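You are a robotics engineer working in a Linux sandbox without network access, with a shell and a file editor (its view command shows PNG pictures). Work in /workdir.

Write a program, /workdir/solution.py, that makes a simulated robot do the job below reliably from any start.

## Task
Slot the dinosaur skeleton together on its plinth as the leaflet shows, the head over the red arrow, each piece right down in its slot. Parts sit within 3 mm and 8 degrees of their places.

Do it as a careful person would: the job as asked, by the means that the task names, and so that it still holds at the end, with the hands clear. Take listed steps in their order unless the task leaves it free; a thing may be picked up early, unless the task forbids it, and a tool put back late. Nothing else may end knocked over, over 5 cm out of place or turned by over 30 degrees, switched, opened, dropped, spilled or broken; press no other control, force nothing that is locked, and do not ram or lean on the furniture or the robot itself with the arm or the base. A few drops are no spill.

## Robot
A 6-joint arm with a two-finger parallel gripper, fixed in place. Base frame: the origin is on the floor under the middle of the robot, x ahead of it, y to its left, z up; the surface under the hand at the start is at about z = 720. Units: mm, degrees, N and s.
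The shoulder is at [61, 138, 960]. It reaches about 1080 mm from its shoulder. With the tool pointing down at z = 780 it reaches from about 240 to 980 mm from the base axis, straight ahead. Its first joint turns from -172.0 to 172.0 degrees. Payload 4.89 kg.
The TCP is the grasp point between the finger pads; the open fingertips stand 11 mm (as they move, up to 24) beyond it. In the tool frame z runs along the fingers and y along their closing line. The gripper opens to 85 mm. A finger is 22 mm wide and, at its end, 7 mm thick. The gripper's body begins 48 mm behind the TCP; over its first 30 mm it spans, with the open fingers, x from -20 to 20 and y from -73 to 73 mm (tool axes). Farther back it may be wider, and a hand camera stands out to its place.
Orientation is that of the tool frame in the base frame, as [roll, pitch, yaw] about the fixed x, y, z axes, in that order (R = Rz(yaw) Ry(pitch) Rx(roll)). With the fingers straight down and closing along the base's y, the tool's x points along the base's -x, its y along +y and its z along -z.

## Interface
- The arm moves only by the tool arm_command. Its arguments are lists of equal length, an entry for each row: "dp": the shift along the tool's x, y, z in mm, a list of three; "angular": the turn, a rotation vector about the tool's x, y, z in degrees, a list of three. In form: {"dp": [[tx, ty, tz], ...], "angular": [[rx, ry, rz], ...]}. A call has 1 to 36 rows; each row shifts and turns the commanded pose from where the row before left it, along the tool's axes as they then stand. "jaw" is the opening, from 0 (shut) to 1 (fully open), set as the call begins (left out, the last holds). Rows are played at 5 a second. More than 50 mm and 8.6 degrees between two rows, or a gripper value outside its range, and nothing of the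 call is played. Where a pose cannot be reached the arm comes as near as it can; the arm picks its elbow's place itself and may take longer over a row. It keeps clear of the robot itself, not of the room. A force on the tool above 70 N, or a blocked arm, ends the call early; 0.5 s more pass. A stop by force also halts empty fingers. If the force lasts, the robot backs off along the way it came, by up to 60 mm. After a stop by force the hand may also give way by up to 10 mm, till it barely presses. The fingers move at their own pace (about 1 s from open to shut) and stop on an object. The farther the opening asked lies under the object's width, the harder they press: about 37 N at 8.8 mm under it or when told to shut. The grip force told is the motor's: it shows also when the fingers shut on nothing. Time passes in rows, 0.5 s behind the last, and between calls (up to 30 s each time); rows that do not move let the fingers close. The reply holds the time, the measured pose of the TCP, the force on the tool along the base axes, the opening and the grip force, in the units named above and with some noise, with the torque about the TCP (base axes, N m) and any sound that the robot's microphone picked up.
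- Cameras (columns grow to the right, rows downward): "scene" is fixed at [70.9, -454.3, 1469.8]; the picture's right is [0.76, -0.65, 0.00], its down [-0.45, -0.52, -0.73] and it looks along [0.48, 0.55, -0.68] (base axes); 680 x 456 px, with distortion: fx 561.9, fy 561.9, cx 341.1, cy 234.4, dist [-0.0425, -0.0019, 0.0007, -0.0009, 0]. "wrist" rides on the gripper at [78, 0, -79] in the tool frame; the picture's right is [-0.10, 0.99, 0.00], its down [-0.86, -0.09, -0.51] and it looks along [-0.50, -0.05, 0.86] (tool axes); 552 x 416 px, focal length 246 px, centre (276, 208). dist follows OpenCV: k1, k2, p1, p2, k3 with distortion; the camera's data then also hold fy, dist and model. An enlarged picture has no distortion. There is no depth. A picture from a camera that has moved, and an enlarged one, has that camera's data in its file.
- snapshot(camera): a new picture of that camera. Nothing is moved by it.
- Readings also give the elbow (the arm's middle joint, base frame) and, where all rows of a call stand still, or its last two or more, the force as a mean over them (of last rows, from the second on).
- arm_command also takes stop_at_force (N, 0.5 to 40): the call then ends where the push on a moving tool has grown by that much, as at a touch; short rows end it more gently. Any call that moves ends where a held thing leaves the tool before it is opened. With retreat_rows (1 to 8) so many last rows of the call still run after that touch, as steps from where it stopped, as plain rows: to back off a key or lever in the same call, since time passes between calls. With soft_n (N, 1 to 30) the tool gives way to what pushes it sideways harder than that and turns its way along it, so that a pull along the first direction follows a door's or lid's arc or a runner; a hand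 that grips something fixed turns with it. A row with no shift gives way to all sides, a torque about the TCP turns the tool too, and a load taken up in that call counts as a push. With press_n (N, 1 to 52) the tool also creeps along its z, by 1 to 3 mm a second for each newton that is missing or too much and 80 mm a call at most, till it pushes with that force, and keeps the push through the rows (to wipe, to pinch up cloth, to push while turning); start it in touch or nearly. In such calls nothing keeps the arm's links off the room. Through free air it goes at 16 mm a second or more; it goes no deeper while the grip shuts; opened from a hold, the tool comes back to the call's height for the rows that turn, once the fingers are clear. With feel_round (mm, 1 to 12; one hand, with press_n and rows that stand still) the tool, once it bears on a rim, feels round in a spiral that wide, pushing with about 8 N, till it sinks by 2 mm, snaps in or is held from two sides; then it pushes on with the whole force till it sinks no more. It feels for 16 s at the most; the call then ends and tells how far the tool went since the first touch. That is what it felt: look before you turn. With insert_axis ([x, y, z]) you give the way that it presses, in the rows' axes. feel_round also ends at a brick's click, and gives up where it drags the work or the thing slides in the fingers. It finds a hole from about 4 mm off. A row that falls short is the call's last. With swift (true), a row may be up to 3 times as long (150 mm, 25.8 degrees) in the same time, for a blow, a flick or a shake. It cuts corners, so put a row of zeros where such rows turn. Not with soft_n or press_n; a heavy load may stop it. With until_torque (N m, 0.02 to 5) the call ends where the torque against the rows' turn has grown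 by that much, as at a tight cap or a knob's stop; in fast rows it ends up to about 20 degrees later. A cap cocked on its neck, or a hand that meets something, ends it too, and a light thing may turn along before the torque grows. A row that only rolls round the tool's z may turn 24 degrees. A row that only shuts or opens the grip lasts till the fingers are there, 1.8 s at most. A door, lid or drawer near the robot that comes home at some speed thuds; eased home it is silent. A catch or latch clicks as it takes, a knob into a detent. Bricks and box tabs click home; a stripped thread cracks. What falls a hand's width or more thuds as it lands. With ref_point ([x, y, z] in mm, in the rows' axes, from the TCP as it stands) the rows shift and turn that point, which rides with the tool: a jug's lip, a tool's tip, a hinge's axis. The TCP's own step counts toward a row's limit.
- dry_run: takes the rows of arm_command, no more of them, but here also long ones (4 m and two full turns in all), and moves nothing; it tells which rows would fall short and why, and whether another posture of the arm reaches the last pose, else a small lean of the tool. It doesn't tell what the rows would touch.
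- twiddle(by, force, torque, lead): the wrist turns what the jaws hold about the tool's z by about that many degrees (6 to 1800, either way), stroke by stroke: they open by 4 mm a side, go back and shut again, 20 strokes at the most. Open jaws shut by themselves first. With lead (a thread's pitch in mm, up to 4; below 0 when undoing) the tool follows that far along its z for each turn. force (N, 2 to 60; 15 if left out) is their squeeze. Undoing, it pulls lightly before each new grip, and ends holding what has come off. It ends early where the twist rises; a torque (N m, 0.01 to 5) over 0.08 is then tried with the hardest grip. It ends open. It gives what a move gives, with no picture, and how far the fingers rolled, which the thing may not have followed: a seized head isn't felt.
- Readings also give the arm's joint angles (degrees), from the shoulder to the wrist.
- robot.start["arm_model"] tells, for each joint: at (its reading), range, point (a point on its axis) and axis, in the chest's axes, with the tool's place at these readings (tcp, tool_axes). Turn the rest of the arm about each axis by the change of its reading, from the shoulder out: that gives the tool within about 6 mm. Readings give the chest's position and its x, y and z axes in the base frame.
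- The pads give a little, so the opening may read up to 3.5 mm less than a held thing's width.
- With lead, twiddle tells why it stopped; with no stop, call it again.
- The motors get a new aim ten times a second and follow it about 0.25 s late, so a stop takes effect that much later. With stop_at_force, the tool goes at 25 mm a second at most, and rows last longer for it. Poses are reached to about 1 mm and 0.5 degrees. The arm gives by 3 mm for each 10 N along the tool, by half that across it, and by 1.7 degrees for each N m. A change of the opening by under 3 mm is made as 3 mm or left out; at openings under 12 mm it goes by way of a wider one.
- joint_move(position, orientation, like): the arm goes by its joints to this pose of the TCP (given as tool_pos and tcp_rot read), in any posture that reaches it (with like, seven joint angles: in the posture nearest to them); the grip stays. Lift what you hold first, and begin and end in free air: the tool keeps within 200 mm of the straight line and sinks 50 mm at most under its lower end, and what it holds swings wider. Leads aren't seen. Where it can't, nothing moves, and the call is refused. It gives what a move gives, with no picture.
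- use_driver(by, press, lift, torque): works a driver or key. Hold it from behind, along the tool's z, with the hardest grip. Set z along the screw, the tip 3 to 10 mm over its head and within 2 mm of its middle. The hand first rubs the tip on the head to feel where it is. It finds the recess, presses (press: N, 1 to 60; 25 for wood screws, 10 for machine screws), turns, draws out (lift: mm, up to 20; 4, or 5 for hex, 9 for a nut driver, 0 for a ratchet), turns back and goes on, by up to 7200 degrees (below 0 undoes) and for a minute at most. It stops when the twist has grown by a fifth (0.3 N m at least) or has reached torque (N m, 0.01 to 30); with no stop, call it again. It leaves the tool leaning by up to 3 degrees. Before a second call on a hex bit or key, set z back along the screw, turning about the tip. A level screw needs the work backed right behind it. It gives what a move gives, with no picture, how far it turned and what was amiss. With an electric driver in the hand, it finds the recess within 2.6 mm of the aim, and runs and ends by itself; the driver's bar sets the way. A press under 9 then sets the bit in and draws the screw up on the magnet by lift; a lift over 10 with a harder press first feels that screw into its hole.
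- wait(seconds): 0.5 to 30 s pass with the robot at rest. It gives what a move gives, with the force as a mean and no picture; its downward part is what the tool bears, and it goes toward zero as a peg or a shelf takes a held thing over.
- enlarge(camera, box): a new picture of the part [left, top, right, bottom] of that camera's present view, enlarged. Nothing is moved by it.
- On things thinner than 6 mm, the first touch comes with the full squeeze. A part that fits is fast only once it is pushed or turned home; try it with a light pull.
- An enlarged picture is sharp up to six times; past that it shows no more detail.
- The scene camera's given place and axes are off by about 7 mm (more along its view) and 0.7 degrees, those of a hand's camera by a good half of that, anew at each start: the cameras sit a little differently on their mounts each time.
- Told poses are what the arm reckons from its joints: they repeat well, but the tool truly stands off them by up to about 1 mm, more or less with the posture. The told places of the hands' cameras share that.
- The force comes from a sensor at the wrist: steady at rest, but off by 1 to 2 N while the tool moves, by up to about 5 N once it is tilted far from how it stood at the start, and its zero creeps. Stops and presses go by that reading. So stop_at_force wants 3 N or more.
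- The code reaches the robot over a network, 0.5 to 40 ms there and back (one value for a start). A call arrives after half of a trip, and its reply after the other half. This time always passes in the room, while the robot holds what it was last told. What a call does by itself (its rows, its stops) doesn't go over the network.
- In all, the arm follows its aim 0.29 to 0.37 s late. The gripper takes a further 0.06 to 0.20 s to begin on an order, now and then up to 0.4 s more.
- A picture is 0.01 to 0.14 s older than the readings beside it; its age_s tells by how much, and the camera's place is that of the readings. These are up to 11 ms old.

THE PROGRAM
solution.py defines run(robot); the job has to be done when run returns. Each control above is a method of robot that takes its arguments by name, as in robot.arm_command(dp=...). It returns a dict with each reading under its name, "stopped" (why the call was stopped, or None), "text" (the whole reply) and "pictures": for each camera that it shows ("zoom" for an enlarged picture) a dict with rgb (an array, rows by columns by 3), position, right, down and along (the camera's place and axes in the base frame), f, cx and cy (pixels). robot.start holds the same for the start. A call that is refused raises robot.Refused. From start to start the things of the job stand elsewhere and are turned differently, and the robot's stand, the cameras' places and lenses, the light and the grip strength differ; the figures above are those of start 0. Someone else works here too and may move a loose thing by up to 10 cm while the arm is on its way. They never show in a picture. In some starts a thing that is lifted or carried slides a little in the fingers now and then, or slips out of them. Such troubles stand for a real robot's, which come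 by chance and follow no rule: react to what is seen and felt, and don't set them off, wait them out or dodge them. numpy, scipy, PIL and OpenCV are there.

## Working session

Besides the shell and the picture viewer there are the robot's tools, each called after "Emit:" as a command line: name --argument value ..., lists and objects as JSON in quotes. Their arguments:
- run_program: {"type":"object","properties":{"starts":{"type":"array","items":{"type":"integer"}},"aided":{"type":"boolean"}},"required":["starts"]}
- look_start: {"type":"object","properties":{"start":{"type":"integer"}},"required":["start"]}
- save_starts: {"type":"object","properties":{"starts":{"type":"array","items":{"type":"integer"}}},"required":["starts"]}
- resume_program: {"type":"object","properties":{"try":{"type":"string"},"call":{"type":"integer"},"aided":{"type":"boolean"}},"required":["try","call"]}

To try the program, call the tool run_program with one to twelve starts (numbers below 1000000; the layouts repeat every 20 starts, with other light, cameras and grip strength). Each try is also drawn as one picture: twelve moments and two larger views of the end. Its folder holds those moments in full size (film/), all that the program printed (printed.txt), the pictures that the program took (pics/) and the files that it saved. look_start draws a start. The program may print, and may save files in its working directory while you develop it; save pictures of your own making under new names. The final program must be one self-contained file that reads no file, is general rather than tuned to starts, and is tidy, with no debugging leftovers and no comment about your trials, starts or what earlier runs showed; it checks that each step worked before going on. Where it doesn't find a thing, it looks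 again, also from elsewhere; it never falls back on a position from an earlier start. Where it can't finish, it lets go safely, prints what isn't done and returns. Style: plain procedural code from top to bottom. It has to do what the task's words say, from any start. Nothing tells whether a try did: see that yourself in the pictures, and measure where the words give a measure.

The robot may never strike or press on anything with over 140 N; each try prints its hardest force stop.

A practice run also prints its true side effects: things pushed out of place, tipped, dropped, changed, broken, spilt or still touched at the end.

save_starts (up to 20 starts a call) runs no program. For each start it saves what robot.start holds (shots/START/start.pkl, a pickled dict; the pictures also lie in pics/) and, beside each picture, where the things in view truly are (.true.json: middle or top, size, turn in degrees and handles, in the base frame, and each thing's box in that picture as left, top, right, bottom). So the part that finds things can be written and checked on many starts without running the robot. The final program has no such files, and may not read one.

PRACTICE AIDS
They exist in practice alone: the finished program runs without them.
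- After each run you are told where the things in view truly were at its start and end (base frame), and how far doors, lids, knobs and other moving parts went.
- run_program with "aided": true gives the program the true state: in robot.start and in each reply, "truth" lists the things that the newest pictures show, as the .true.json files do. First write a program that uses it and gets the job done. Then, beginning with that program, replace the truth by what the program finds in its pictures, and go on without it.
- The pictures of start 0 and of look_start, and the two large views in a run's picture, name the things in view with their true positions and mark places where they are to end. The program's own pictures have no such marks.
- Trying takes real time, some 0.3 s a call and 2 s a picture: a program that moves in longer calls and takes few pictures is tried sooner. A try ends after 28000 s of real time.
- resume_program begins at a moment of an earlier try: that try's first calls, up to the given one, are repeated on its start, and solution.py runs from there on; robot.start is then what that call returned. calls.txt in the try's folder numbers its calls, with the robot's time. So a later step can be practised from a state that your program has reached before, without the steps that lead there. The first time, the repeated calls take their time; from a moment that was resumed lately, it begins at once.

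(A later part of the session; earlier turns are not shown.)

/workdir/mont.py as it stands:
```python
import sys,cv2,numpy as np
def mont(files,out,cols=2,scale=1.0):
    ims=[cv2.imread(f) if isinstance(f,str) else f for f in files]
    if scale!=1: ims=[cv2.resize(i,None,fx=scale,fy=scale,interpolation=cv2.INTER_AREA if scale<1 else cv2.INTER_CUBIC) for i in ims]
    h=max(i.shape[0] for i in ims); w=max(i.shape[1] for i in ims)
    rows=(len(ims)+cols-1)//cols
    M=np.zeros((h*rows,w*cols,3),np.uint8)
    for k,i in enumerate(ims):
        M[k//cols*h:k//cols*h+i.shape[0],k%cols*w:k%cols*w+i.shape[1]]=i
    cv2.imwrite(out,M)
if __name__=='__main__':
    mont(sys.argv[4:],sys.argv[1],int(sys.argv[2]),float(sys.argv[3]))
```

View /workdir/tmp/v234.png

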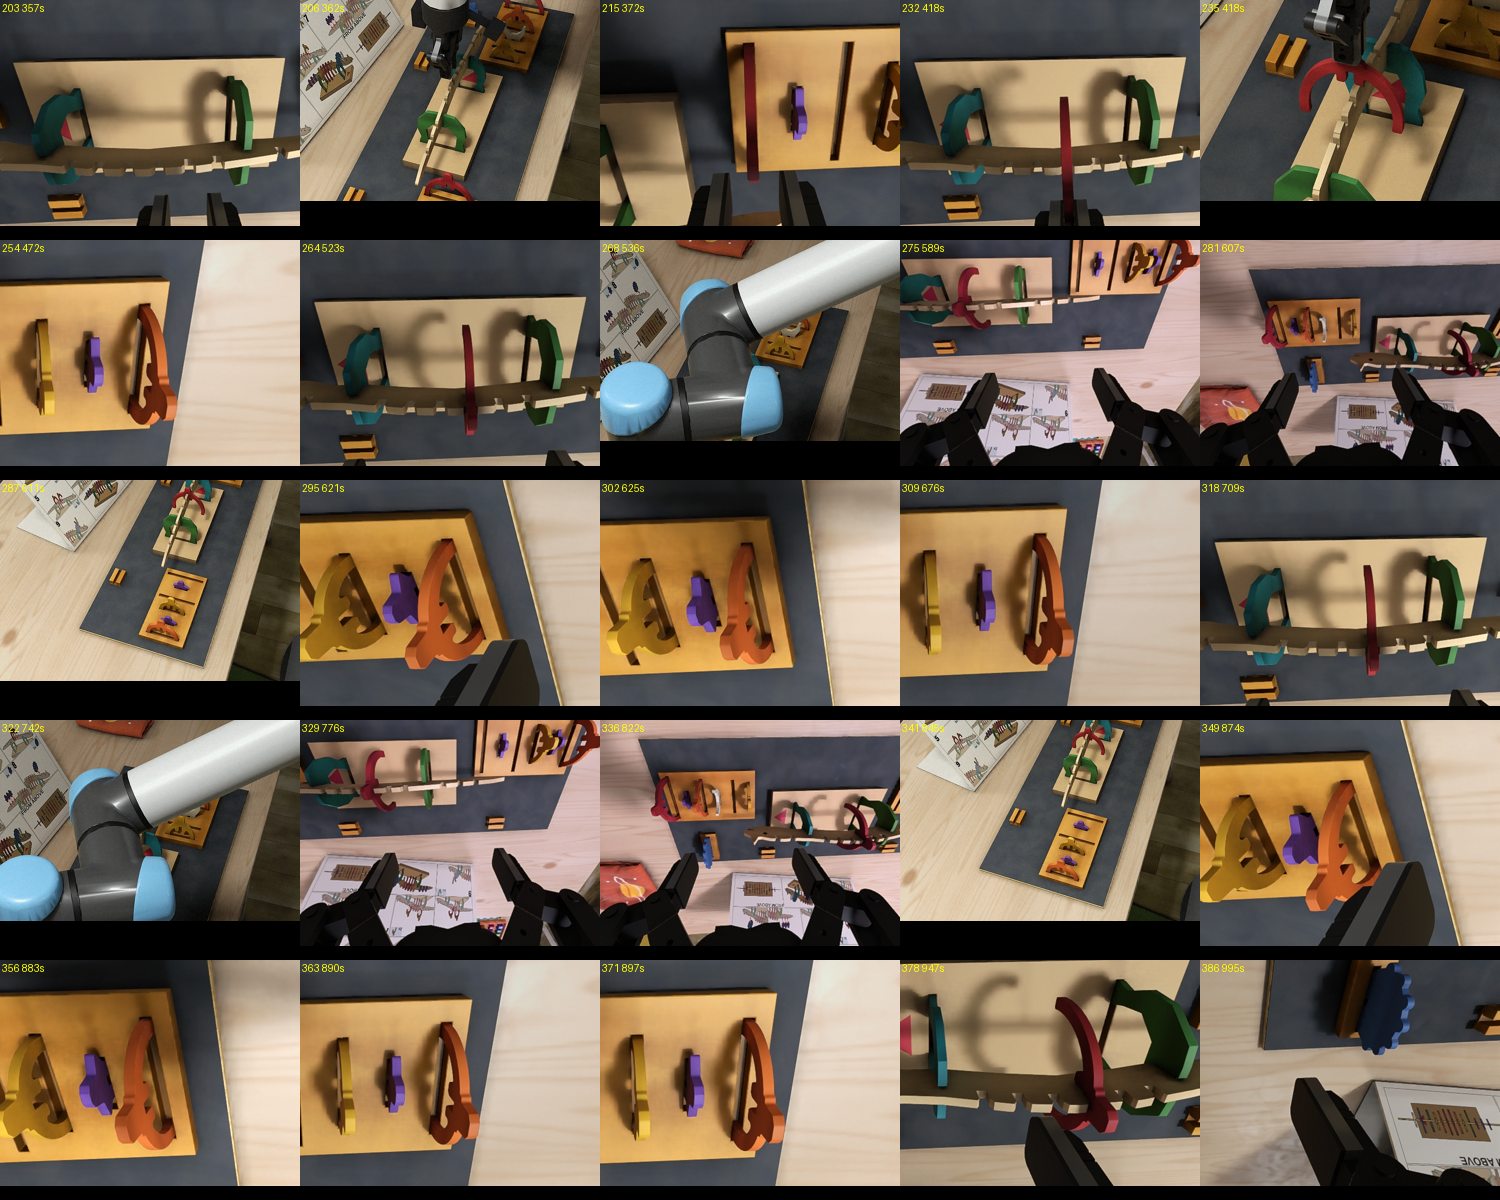

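View /workdir/tmp/v3.png

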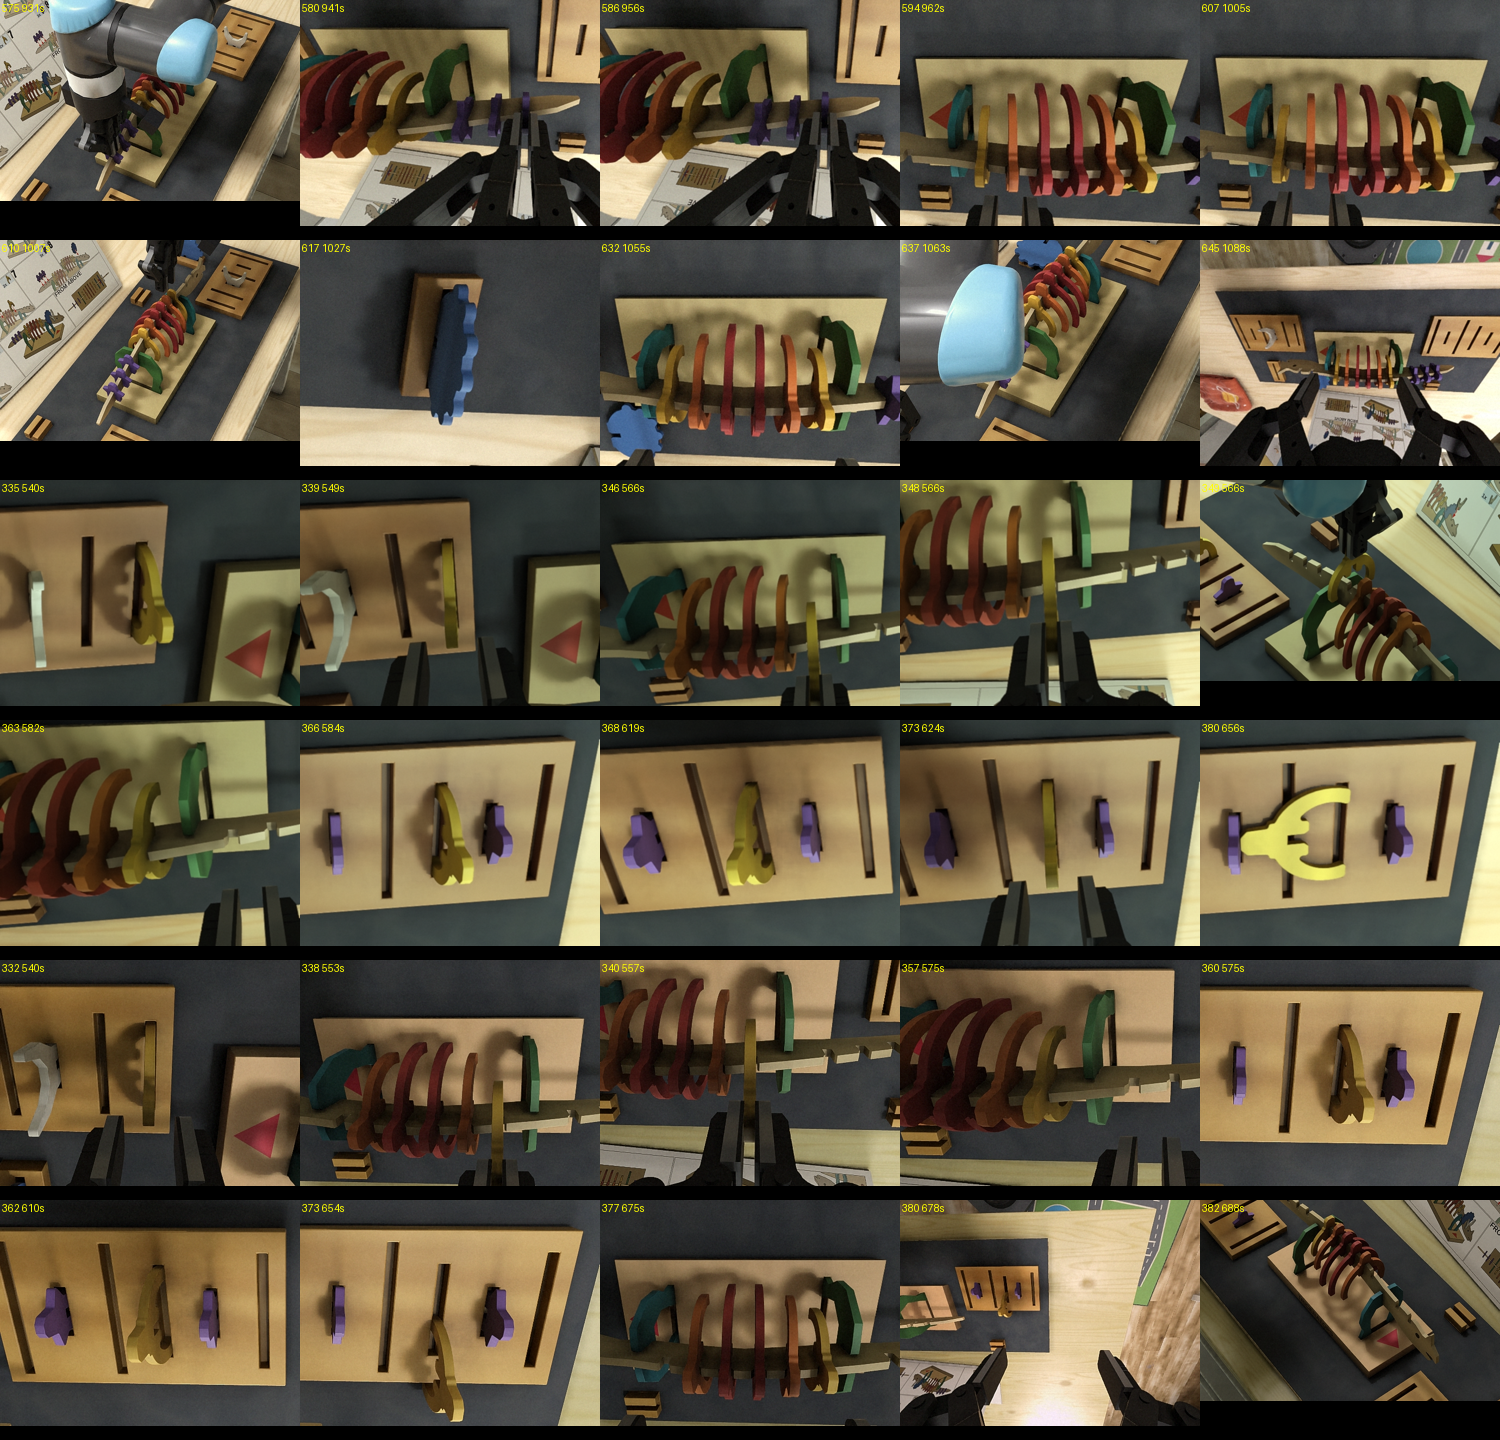

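```bash
cd /workdir && sed -n '835,854p;956,1181p' solution.py; grep -n -A8 "^COLOURS" solution.py
```

```text
def survey(job):
    """Pictures the whole board with both cameras, from somewhat other places each time."""
    work, views, plinth_views = job["work"], [], []
    job.pop("survey", None)
    stations = list(zip([-20, 45, -60, 45, -60, 45, -60, 45, -20], range(-400, 401, 100)))
    if apply(inverse(work), tool_pose(job)[:3, 3])[1] > 0:
        stations.reverse()
    for across, along in stations:
        station = (across, along, 225) + job["random"].uniform(-15, 15, 3) * (1, 1, 0)
        travel(job, work @ pointing_down(station, 0), settle=2, jaw=1)
        views.append(look(job, "wrist"))
        if abs(along) == 400:
            far_half = [(x, y, z) for x in (-140, 160) for y in (0, -along) for z in (0, 90)]
            views.append(look(job, "scene", apply(work, far_half)))
            plinth_views.append(look(job, "scene", corners_of(job, job["plinth"]), margin=40))
    job["scene usable"] = job.get("scene usable") or calibrate_scene_camera(job, plinth_views)
    job["survey"] = [view for view in views
                     if view and (job["scene usable"] or view["mount"] is job["mounts"]["wrist"])]


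def rough_guesses(job, evidence, kind, fallen):
    """Tries each posture with a point of the piece's rim on each of the likeliest edge points."""
    strides, seeds = np.array(evidence.strides[:3]), []
    for channel in range(len(TANGENTS)):
        likely = np.int16(evidence[..., channel]) * np.minimum(evidence[..., -1] + 15, 50)
        seeds.append(np.c_[np.unravel_index(likely.argpartition(-4000, None)[-4000:], GRID_SIZE)])
    lowest, highest = (-12, 150) if fallen else (-3, 6)
    found = {}
    for turns in np.array_split(postures(kind, fallen), 20):
        for axes, offsets, channels in zip(turns, *probes(job, kind, turns, fallen)):
            anchor = job["random"].integers(90)
            cells = seeds[channels[anchor]]
            foot = (KIT[kind]["outline"] @ axes[2, :2]).min() * job["scale"] + GRID_CORNER[2]
            foot = foot + (cells[:, 2] - offsets[anchor, 2]) * GRID_CELL
            cells = cells[(foot > lowest) & (foot < highest)]
            steps = np.round(offsets - offsets[anchor]).astype(int) @ strides + channels
            first = evidence.take(cells @ strides + steps[:16, None], mode="wrap").sum(0, np.int16)
            cells = cells[np.argsort(first, kind="stable")[-40:]]
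            scores = evidence.take((cells @ strides)[:, None] + steps, mode="wrap") @ PROBE_WEIGHTS
            middles = cells - offsets[anchor] + offsets.mean(0)
            scores *= credit(middles, axes[:, 2])
            for k in np.argsort(-scores)[:2 if fallen else 20]:
                guess = scores[k], axes, cells[k] - offsets[anchor]
                found.setdefault((*middles[k, :2] // 8, axes[0, 2] > 0), []).append(guess)
    best = [guess for group in found.values() for guess in best_first(group)[:3]]
    return best_first(best)[:500]


def best_first(entries):
    return sorted(entries, key=lambda entry: -entry[0])


def piece_guesses(job, kind, area, fallen):
    """The likeliest poses of a loose piece by the survey, each bettered in small random steps."""
    evidence, random = chart(job, kind, area), job["random"]
    scores, turns, origins = map(np.array, zip(*rough_guesses(job, evidence, kind, fallen)))
    middle = KIT[kind]["face"].mean(0) * job["scale"] / GRID_CELL
    swing = np.array([5, 1, 1] if kind == "backbone" else [5, 5, 5]) * (1 if fallen else Y / 5)
    for size in np.linspace(1, 0.2, 150):
        twists, steps = size * random.normal(size=(2, len(turns), 3))
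        tried = turns @ Rotation.from_rotvec(swing * twists, degrees=True).as_matrix()
        moved = origins + (turns - tried) @ middle + steps * (0.6, 0.6, 0.6 * fallen)
        offsets, channels = probes(job, kind, tried, fallen)
        cells = np.round(offsets + moved[:, None]).astype(int) @ evidence.strides[:3]
        new = evidence.take(cells + channels, mode="wrap") @ PROBE_WEIGHTS
        new *= credit(moved + tried @ middle, tried[..., 2])
        better = new > scores
        scores[better], turns[better], origins[better] = new[better], tried[better], moved[better]
    places = [job["work"] @ pose(axes, origin * GRID_CELL + GRID_CORNER)
              for axes, origin in zip(turns, origins)]
    return distinct([{"kind": kind, "pose": place, "merit": score / 100, "held": False}
                     for place, score in zip(places, scores)], 30 if fallen else 10)


def alike(first, second):
    """Whether two bodies are of one kind and in nearly the same place."""
    kind = first["kind"]
    return kind == second["kind"] and distance(kind, first["pose"], second["pose"]) < 15


def distinct(pieces, count):
    """The best few of some guesses at a piece, without those that repeat a better one."""
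    kept = []
    for piece in sorted(pieces, key=lambda piece: -piece["merit"]):
        if len(kept) < count and not any(alike(piece, other) for other in kept):
            kept.append(piece)
    return kept


def distance(kind, first, second):
    """How far apart two poses put a piece's outline, at most; its symmetry is allowed for."""
    outline = np.c_[KIT[kind]["outline"], 0 * KIT[kind]["outline"][:, 0]]
    ways = [1] if kind in ("backbone", "plinth") else [1, -1]
    return min(np.linalg.norm(apply(first, outline) - apply(second, outline * (way, 1, 1)),
                              axis=1).max() for way in ways)


def upright(piece):
    return piece["pose"][2, 1] > 0.985


def on_board(job, piece):
    """Whether a loose piece is down on the board or in a rack, rather than on the skeleton."""
    return corners_of(job, piece)[:, 2].min() < job["work"][2, 3] + 30


def merit_of(job, piece, views):
    """How well a loose piece shows at its pose, from 0 to 1.

    Its edges count for less where it lacks its colour, is seen edge-on, is mostly hidden or is off
    the board; for nothing where it can only be a drawing on the leaflet or a part of the skeleton.
    """
    corners = corners_of(job, piece)
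    across, _, height = apply(inverse(job["work"]), corners).min(0)
    if across > LEAFLET_FOOT and height > 10 or any(alike(piece, body) for body in job["skeleton"]):
        return 0.0
    openness = np.mean([abs(facing(job, piece, view)) for view in views])
    shown = max(len(visible_edges(job, piece, view)[0]) for view in views)
    factors = (0.6 + colour_share(job, piece, views), 0.6 + 2 * openness,
               3 * shown / len(KIT[piece["kind"]]["edges"]),
               0.88 + (inset_of(job, corners.mean(0)) > 0))
    face_on = [view for view in views if abs(facing(job, piece, view)) > 0.15]
    attainable = 0.9 if piece["kind"] == "backbone" else 1  # its stands hide its ends
    return support(job, piece, face_on or views, 0.5) / attainable * np.minimum(factors, 1).prod()


def fit_loose(job, piece, views, span):
    """Fits a loose piece near its last pose, and gives its merit there."""
    middle = KIT[piece["kind"]]["face"].mean(0) * job["scale"]
    board, long = job["work"][2, 3], piece["kind"] == "backbone"
    racked = abs(piece["pose"][2, 2]) < 0.17 and corners_of(job, piece)[:, 2].min() < board + 7
    piece["hidden below"] = board + (RACK_HEIGHT * job["scale"] if racked and not long else -10)
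    spans = [span, 2.5, span, 3, 8, 1] if racked and upright(piece) else [span] * 3 + [12, 12, 10]
    spans = np.minimum(spans, [99, 99, 99, 99, 1.5, 1.5] if long else 99)
    align(job, piece, views, spans, middle, count=60 * span ** 2)
    refine(job, [piece], views, [free(piece, 0.7 * spans, middle)])
    return merit_of(job, piece, views)


def fit_turned(job, piece):
    """Fits a loose piece to its close views, rolled or end for end if need be; gives its merit."""
    middle, fits = KIT[piece["kind"]]["face"].mean(0) * job["scale"], []
    rolls = [nudged(pose(), np.array([0, 0, 0, 0, 0, roll]), middle) for roll in range(0, 360, 30)]
    for change in (pose(), turn(180 * Y)) if piece["kind"] == "backbone" else rolls:
        trial = dict(piece, pose=piece["pose"] @ change)
        for _ in range(2):
            if not fits or best_first(fits)[0][0] < CLEAR_MERIT:
                fits.append((fit_loose(job, trial, piece["views"], 8), dict(trial)))
    merit, best = best_first(fits)[0]
    piece.update(best)
    return merit


def best_views(job, piece):
    """The views of the survey that show most of a piece's face."""
    ranked = []
    for view in job["survey"]:
        sharpness = min(view["f"] / project(view, piece["pose"][:3, 3])[1], 1)
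        trust = 1 if view["mount"] is job["mounts"]["wrist"] else 0.2
        shown = len(visible_face(job, piece, view)) ** 2 * min(abs(facing(job, piece, view)), 0.5)
        ranked.append((trust * shown * sharpness, view))
    return [view for _, view in best_first(ranked)[:4]]


def loose_pieces(job, kind, area, fallen):
    """What the survey shows in an area that may be a loose piece of this kind, clearest first."""
    found = piece_guesses(job, kind, area, fallen)
    for piece in found:
        piece["merit"] = (piece["merit"] + fit_loose(job, piece, best_views(job, piece), 5)) / 2
    return distinct([piece for piece in found if piece["merit"] > 0.5], len(found))


def take_stock(job):
    """Surveys the board and notes the standing pieces that are still to be slotted in."""
    survey(job)
    job["loose"] = []
    wanted = [kind for kind, _ in STEPS[len(job["skeleton"]) - 1:]]
    board = inset_of(job, grid_points(job, 0)) > 0
    for kind in COLOURS:
        if kind in wanted:
            job["loose"] += loose_pieces(job, kind, board, False)[:wanted.count(kind)]


def without(bodies, piece):
    return [body for body in bodies if body is not piece]


def inspect(job, piece):
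    """Measures a loose piece from several sides; False, and it is forgotten, if it is not there."""
    middle, ahead = corners_of(job, piece).mean(0), job["work"][:3, 0]
    middle[2] = clear_height(job)
    side = unit(piece["pose"][:3, 2] * (1, 1, 0)) if upright(piece) else job["work"][:3, 1]
    side = 85 * side * np.copysign(1, side @ (tool_pose(job)[:3, 3] - middle))
    outward = 60 * ahead * np.sign(ahead @ (middle - job["work"][:3, 3]))
    job["loose"] = [other for other in job["loose"] if other["kind"] != piece["kind"]
                    or np.linalg.norm((corners_of(job, other).mean(0) - middle)[:2]) > 20]
    piece["views"] = []
    for offsets in ((side, -side), (outward - 1.8 * side, outward + 1.8 * side)):
        for offset in offsets:
            station = middle + offset - 30 * ahead
            station -= ahead * max(ahead @ (station - job["work"][:3, 3]) - LEAFLET_FOOT - 30, 0)
            travel(job, pointing_down(station, heading(ahead)), settle=2, jaw=1)
            piece["views"] += filter(None, [look(job, "wrist", corners_of(job, piece), margin=20)])
        merit = fit_turned(job, piece) if piece["views"] else 0
        if merit < 0.5 or merit > CLEAR_MERIT and upright(piece):
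            break
    if merit > LEAST_MERIT:
        job["loose"].append(piece)
    else:
        del piece["views"]
    return merit > LEAST_MERIT


def search(job, kind, along):
    """Surveys anew for a piece, standing or fallen, in widening rings round where it was lost."""
    hover_over(job, 0)
    locate_plinth(job)
    take_stock(job)
    stock, seat = job["loose"], seat_of(job, {"kind": kind, "along": along})
    standing = [piece for piece in stock if piece["kind"] == kind]
    standing.append({"kind": kind, "pose": seat @ shift(0, 10, 0), "merit": 0.62, "held": False})
    centre = job["lost at"].get(kind, standing[0]["pose"][:3, 3])
    away = np.linalg.norm((grid_points(job, 0) - centre)[..., :2], axis=2)
    radius = np.linalg.norm(KIT[kind]["high"] - KIT[kind]["low"]) / 2
    for near, far in ((0, 60), (60, 160), (160, 330), (330, 2000)):
        job["loose"] = [piece for piece in stock if piece["merit"] > 0.75]
        found = loose_pieces(job, kind, (near - radius < away) & (away < far + radius), True)
        job["loose"] = stock
        found += [piece for piece in standing
                  if near <= np.linalg.norm((piece["pose"][:3, 3] - centre)[:2]) < far]
        for piece in distinct(found, 3):
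            if inspect(job, piece):
                return piece
    return None


def find_piece(job, kind, along, known):
    """A loose piece of this kind, measured from close by: a known one, or else one searched for."""
    for piece in known:
        if piece["kind"] == kind and inspect(job, piece):
            return piece
    return search(job, kind, along) or search(job, kind, along) or search(job, kind, along)


# ---------------------------------------------------------------- planning grips and ways

103:COLOURS = {  # hue from, hue to, saturation from, saturation to
104-    "foreleg": (120, 205, 0.17, 1), "hind leg": (60, 135, 0.27, 1), "backbone": (11, 58, 0.2, 0.8),
105-    "large rib": (-20, 24, 0.45, 1), "medium rib": (3, 36, 0.55, 1), "small rib": (21, 64, 0.5, 1),
106-    "frill": (177, 250, 0.22, 1), "horns": (6, 80, 0.02, 0.66), "tail bone": (250, 370, 0.22, 0.75),
107-}
108-# The grid over the board on which loose pieces are looked for, in the work frame, and the
109-# directions of edge that are told apart there.
110-GRID_CORNER, GRID_CELL, GRID_SIZE = (-240, -495, -12), 3.0, (160, 331, 60)
111-TANGENTS = np.array([way / np.linalg.norm(way)
```

```bash
cd /workdir && for d in runs/0[45]*_start34 runs/0[45]*_start14 runs/0[45]*_start114 runs/0[45]*_start134 runs/0[45]*_start154; do [ -f $d/notes.txt ] && { echo $d; grep -E "inspect large" $d/notes.txt | cut -c1-110 | head -8; }; done 2>/dev/null; grep snapshot runs/059_start214/calls.txt | tail -n +11 | awk 'NR%9==1{print $1,$2}'
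```

```text
runs/046_start34
169 inspect large rib 0.86 0.98 [-46.69 179.57 1.97 -0.08 -127.07 -127.32]
201 inspect large rib 0.79 0.97 [-47.71 -340.04 2.33 89.98 0.10 0.01]
runs/053_start34
452 741.0
517 921.2
801 1487.2
```

```bash
cd /workdir && cat dev/lib.py | cut -c1-200 | head -60; ls runs/067_start234/pics | sort -n | head -12 | tr '\n' ' '; cat runs/067_start234/pics/$(ls runs/067_start234/pics | sort -n | grep zoom.json | head -1) | tr -d ' \n'; echo; head -8 runs/067_start234/calls.txt; for f in tool_pose told_pose make_view look; do awk "/^def $f\\(/{p=1;print;next} /^def /{p=0} p" solution.py | grep -v '^$'; done; sed -n '855,955p' solution.py | grep -v '^$'
```

```text
import glob,sys,pickle,json,time
sys.path.insert(0,'/workdir')
from mont import mont
_src=''.join(open(f).read() for f in sorted(glob.glob(__import__('os').environ.get('SRC','/workdir/src')+'/*.py')))
open('/workdir/tmp/_all.py','w').write(_src)
exec(compile(_src,'/workdir/tmp/_all.py','exec'))
np.set_printoptions(precision=2,suppress=True,linewidth=200)
NAMES={'hind leg piece':'hind leg','foreleg piece':'foreleg','neck frill':'frill','horn piece':'horns','dinosaur plinth':'plinth'}
def draw(job,view,bodies,up=1,gamma=0.7):
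    im=(255*(view['rgb'][:,:,::-1]/255.)**gamma).astype(np.uint8).copy()
    if up!=1: im=cv2.resize(im,None,fx=up,fy=up,interpolation=cv2.INTER_CUBIC)
    for b in bodies:
        px=visible_edges(job,b,view)[1]; off=match_edges(job,b,view,2)['offsets']
        for p,o in zip(px,off):
            cv2.circle(im,tuple((((p+.5)*up-.5)*16).astype(int).tolist()),12,(0,255,0) if abs(o)<1 else (255,0,255),-1,cv2.LINE_AA,4)
    return im
def six(T): return np.r_[T[:3,3],turn_of(T)]
def upright_at(p,yaw): return shift(*p)@turn(yaw*Z)@turn(90*X)
def load_rec(d):
    out=[]; f=open(f'/workdir/runs/{d}/rec.pkl','rb')
    while True:
        try: out.append(pickle.load(f))
        except EOFError: return out
def unpack(r):
    r=dict(r); r['pictures']={k:dict(p,rgb=cv2.imdecode(p['rgb'],1)) for k,p in r.get('pictures',{}).items()}; return r
class EndOfRec(Exception): pass
class Replay:
    Refused=KeyError
    def __init__(s,d,upto=None):
        s.f=open(f'/workdir/runs/{d}/rec.pkl','rb'); s.start=unpack(pickle.load(s.f)[2]); s.n=0; s.upto=upto or 10**6
    def __getattr__(s,name):
        def call(**kw):
            s.n+=1
            if s.n>s.upto: raise EndOfRec
            try: r=pickle.load(s.f)
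            except EOFError: raise EndOfRec
            if r[0]!=name: print('DIVERGED at',s.n,name,r[0]); raise EndOfRec
            return unpack(r[2])
        return call
def truth_bodies(things,scale):
    out=[]
    for o in things:
        k=NAMES.get(o['name'],o['name'])
        if k not in KIT: continue
        if k=='plinth': T=shift(*o['centre'])@turn(o['yaw']*Z)
        else:
            mid=(KIT[k]['low']+KIT[k]['high'])/2*scale
            T=upright_at(o['centre'],o['yaw']+(0 if k=='backbone' else -90))@shift(-mid[0],-mid[1],0)
        out.append({'kind':k,'pose':T})
    return out
000_scene.json 000_scene.png 000_wrist.json 000_wrist.png 001_scene.json 001_scene.png 002_zoom.json 002_zoom.png 004_zoom.json 004_zoom.png 007_zoom.json 007_zoom.png {"position":[379.9,789.9,1774.2],"right":[-0.982,-0.189,0.0],"down":[-0.1395,0.7245,-0.675],"along":[0.1276,-0.6628,-0.7378],"f":1865.0,"cx":379.8,"cy":90.8,"age_s":0.066}
1 0.0 s snapshot
2 1.0 s enlarge
3 4.6 s arm_command
4 4.6 s enlarge
5 6.7 s arm_command
6 6.8 s enlarge
7 10.3 s arm_command
8 10.3 s enlarge
def tool_pose(job):
    reading = job["reading"]
    axes = Rotation.from_euler("xyz", reading["tcp_rot"], degrees=True).as_matrix()
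    return pose(axes, reading["tool_pos"])
def told_pose(picture):
    u, _, v = np.linalg.svd(np.array([picture[axis] for axis in ("right", "down", "along")]).T)
    return pose(u @ v, picture["position"])
def make_view(picture, mount, tool, opening):
    """A picture with what is needed to measure in it; mount corrects its camera's told pose."""
    rgb = np.asarray(picture["rgb"], np.uint8)
    tone = cv2.GaussianBlur(60 * np.log(np.float32(rgb) + 45), (0, 0), 0.8)
    noise = np.median(np.linalg.norm(tone[:, 2:] - tone[:, :-2], axis=2)) / 2
    return {"rgb": rgb, "tone": tone, "noise": max(noise, 0.15), "told": told_pose(picture),
            "mount": mount, "f": picture["f"], "tool": tool,
            "centre": np.array([picture["cx"], picture["cy"]]) - 0.5,
            "hand": hand_plates(tool, opening, 1.5)}
def look(job, camera, points=None, margin=15):
    """A new view, enlarged on the given points; None if they are not in the camera's field."""
    robot, tool, mount = job["robot"], tool_pose(job), job["mounts"][camera]
    whole = robot.start["pictures"][camera]
    size = np.array(whole["rgb"].shape[1::-1])
    if points is None:
        picture = dict(robot.snapshot(camera=camera)["pictures"][camera])
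        if picture.get("dist") is not None:
            f, cx, cy = picture["f"], picture["cx"], picture["cy"]
            matrix = np.array([[f, 0, cx], [0, f, cy], [0, 0, 1]])
            picture["rgb"] = cv2.undistort(picture["rgb"], matrix, np.array(picture["dist"]))
    else:
        told = tool @ job["hand camera"] if camera == "wrist" else told_pose(whole)
        lens = {"told": told, "mount": mount, "f": whole["f"], "centre": (whole["cx"], whole["cy"])}
        pixels, depth = project(lens, points)
        border = margin * whole["f"] / depth.mean()
        low, high = np.clip([pixels.min(0) - border, pixels.max(0) + border], 0, size)
        if (high - low).min() < 8:
            return None
        least = max(1 / 6, whole["f"] / depth.mean() / 3)  # at most three pixels to the mm
        span = size * min(max(*(high - low) / size, least), 0.95)
        corner = np.clip((low + high - span) / 2, 0, size - span)
        box = [int(value) for value in (*corner, *(corner + span))]
        picture = robot.enlarge(camera=camera, box=box)["pictures"]["zoom"]
    return make_view(picture, mount, tool, job["reading"]["opening"])
def grid_points(job, height):
    """The grid's points, in the base frame, at a height over the board."""
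    layer = GRID_CELL * np.indices((*GRID_SIZE[:2], 1))[..., 0].transpose(1, 2, 0)
    return apply(job["work"], layer + (*GRID_CORNER[:2], height))
def inset_of(job, points):
    """How far points lie within the board's edges."""
    return (np.array(BOARD_SIZE) / 2 - abs(apply(inverse(job["work"]), points)[..., :2])).min(-1)
def uncovered(job, view):
    """A mask of what the hand and the known pieces leave free of a view."""
    rows, columns = np.indices(np.array(view["rgb"].shape[:2]) // 8 + 1)
    rays = (8 * np.c_[columns.ravel(), rows.ravel()] + 4 - view["centre"]) / view["f"]
    points = apply(camera_pose(view), 3000 * np.c_[rays, np.ones(len(rays))])
    eye = camera_pose(view)[:3, 3]
    hidden = np.any([hidden_by(shape, placing, points, eye) for shape, placing in view["hand"]], 0)
    pixels = np.dstack(np.indices(view["rgb"].shape[:2])[::-1])
    mask = ~look_up(hidden.reshape(rows.shape), pixels // 8) & in_picture(view, pixels)
    mask = mask.astype(np.uint8)
    for body in job["skeleton"][1:] + job["loose"]:
        shape, placing = KIT[body["kind"]], placing_of(job, body, view)
        for z in np.linspace(-shape["half"], shape["half"], 7):
            outline = project(view, apply(placing, np.insert(shape["outline"], 2, z, 1)))[0]
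            cv2.fillPoly(mask, [np.round(outline).astype(np.int32)], 0)
    return mask
def edge_evidence(view):
    """For each pixel, in percent: its nearness to an edge along each of the tangents."""
    if "evidence" not in view:
        rows, columns = np.indices(view["rgb"].shape[:2])
        rays = (np.dstack([columns, rows]) - view["centre"]) / view["f"]
        layers = []
        for tangent in TANGENTS @ camera_pose(view)[:3, :3]:
            x, y = (tangent[:2] - tangent[2] * rays).transpose(2, 0, 1)
            gap = edge_distances(view)[rows, columns, direction_bin(y, -x)] / 5
            layers.append(np.uint8(100 * np.clip(1.3 - gap / 3, 0, 1)))
        view["evidence"] = np.dstack(layers)
    return view["evidence"]
def chart(job, kind, area):
    """The survey's mean evidence at the grid's points over an area, apart from the known pieces.
    There is a channel for the edges along each tangent, and a last one for the colour of this kind.
    """
    masks = [uncovered(job, view) for view in job["survey"]]
    evidence = np.zeros((*GRID_SIZE, len(TANGENTS) + 1), np.uint8)
    for level in range(GRID_SIZE[2]):
        points, total, seen = grid_points(job, GRID_CORNER[2] + level * GRID_CELL)[area], 0, 0
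        for view, mask in zip(job["survey"], masks):
            pixels = project(view, points)[0]
            clear = np.float32(look_up(mask, pixels))[..., None]
            coloured = np.uint8(100 * look_up(colour_mask(view, kind), pixels))
            total = total + clear * np.c_[look_up(edge_evidence(view), pixels), coloured]
            seen = seen + clear
        evidence[area, level] = total / (seen + 0.7)
    return evidence
def probes(job, kind, turns, fallen):
    """Where, for each turn of a piece, the survey should show its edges and colour, or should not.
    Gives offsets in grid cells from the piece's origin, and the evidence's channels.
    """
    shape = KIT[kind]
    rim, face = shape["edges"][shape["edges"][:, 1, 2] == 0], shape["face"]
    if not fallen and kind != "backbone":
        rim, face = rim[rim[:, 0, 1] > RACK_HEIGHT - 3], face[face[:, 1] > RACK_HEIGHT - 3]
    rim, face = rim[np.random.default_rng(0).permutation(len(rim))[:90]], face[:30]
    points = np.vstack([rim[:, 0], face, rim[:30, 0] + 6 * (rim[:30, 2] + rim[:30, 3])])
    channels = np.full((len(turns), len(points)), len(TANGENTS))
    channels[:, :90] = abs(rim[:, 1] @ (TANGENTS @ turns).transpose(0, 2, 1)).argmax(2)
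    return points @ turns.transpose(0, 2, 1) * job["scale"] / GRID_CELL, channels
def credit(cells, normals):
    """Discounts guesses off the board, and those seen edge-on, which fit any straight edge."""
    places = cells * GRID_CELL + GRID_CORNER
    to_camera = unit(np.minimum((-80, 0, 300) - places, (20, 0, 300)) * (1, 0, 1))
    openness = abs((to_camera * normals).sum(1))
    off_board = (abs(places[:, :2]) > np.array(BOARD_SIZE) / 2).any(1)
    return np.minimum(0.6 + openness + abs(normals[..., 1]), 1) * (1 - 0.15 * off_board)
def postures(kind, fallen):
    """Turns that a loose piece may have in the work frame: about square in a rack, or any."""
    random, count = np.random.default_rng(0), 20000
    if fallen:
        angles = random.uniform(-180, 180, (count, 3))
        angles[::2, 1] = random.normal(0, 18, count // 2) + random.choice([0, 180], count // 2)
        level = slice(None) if kind == "backbone" else slice(1, None, 4)
        angles[level, 2] *= 0.04
        angles[1::20, 1:] = 90, 0
    else:
        angles = [(90 * k + 16 * random.uniform(-1, 1) ** 3, 90, 0) for k in range(1500)]
    return Rotation.from_euler("ZXZ", angles, degrees=True).as_matrix()
```

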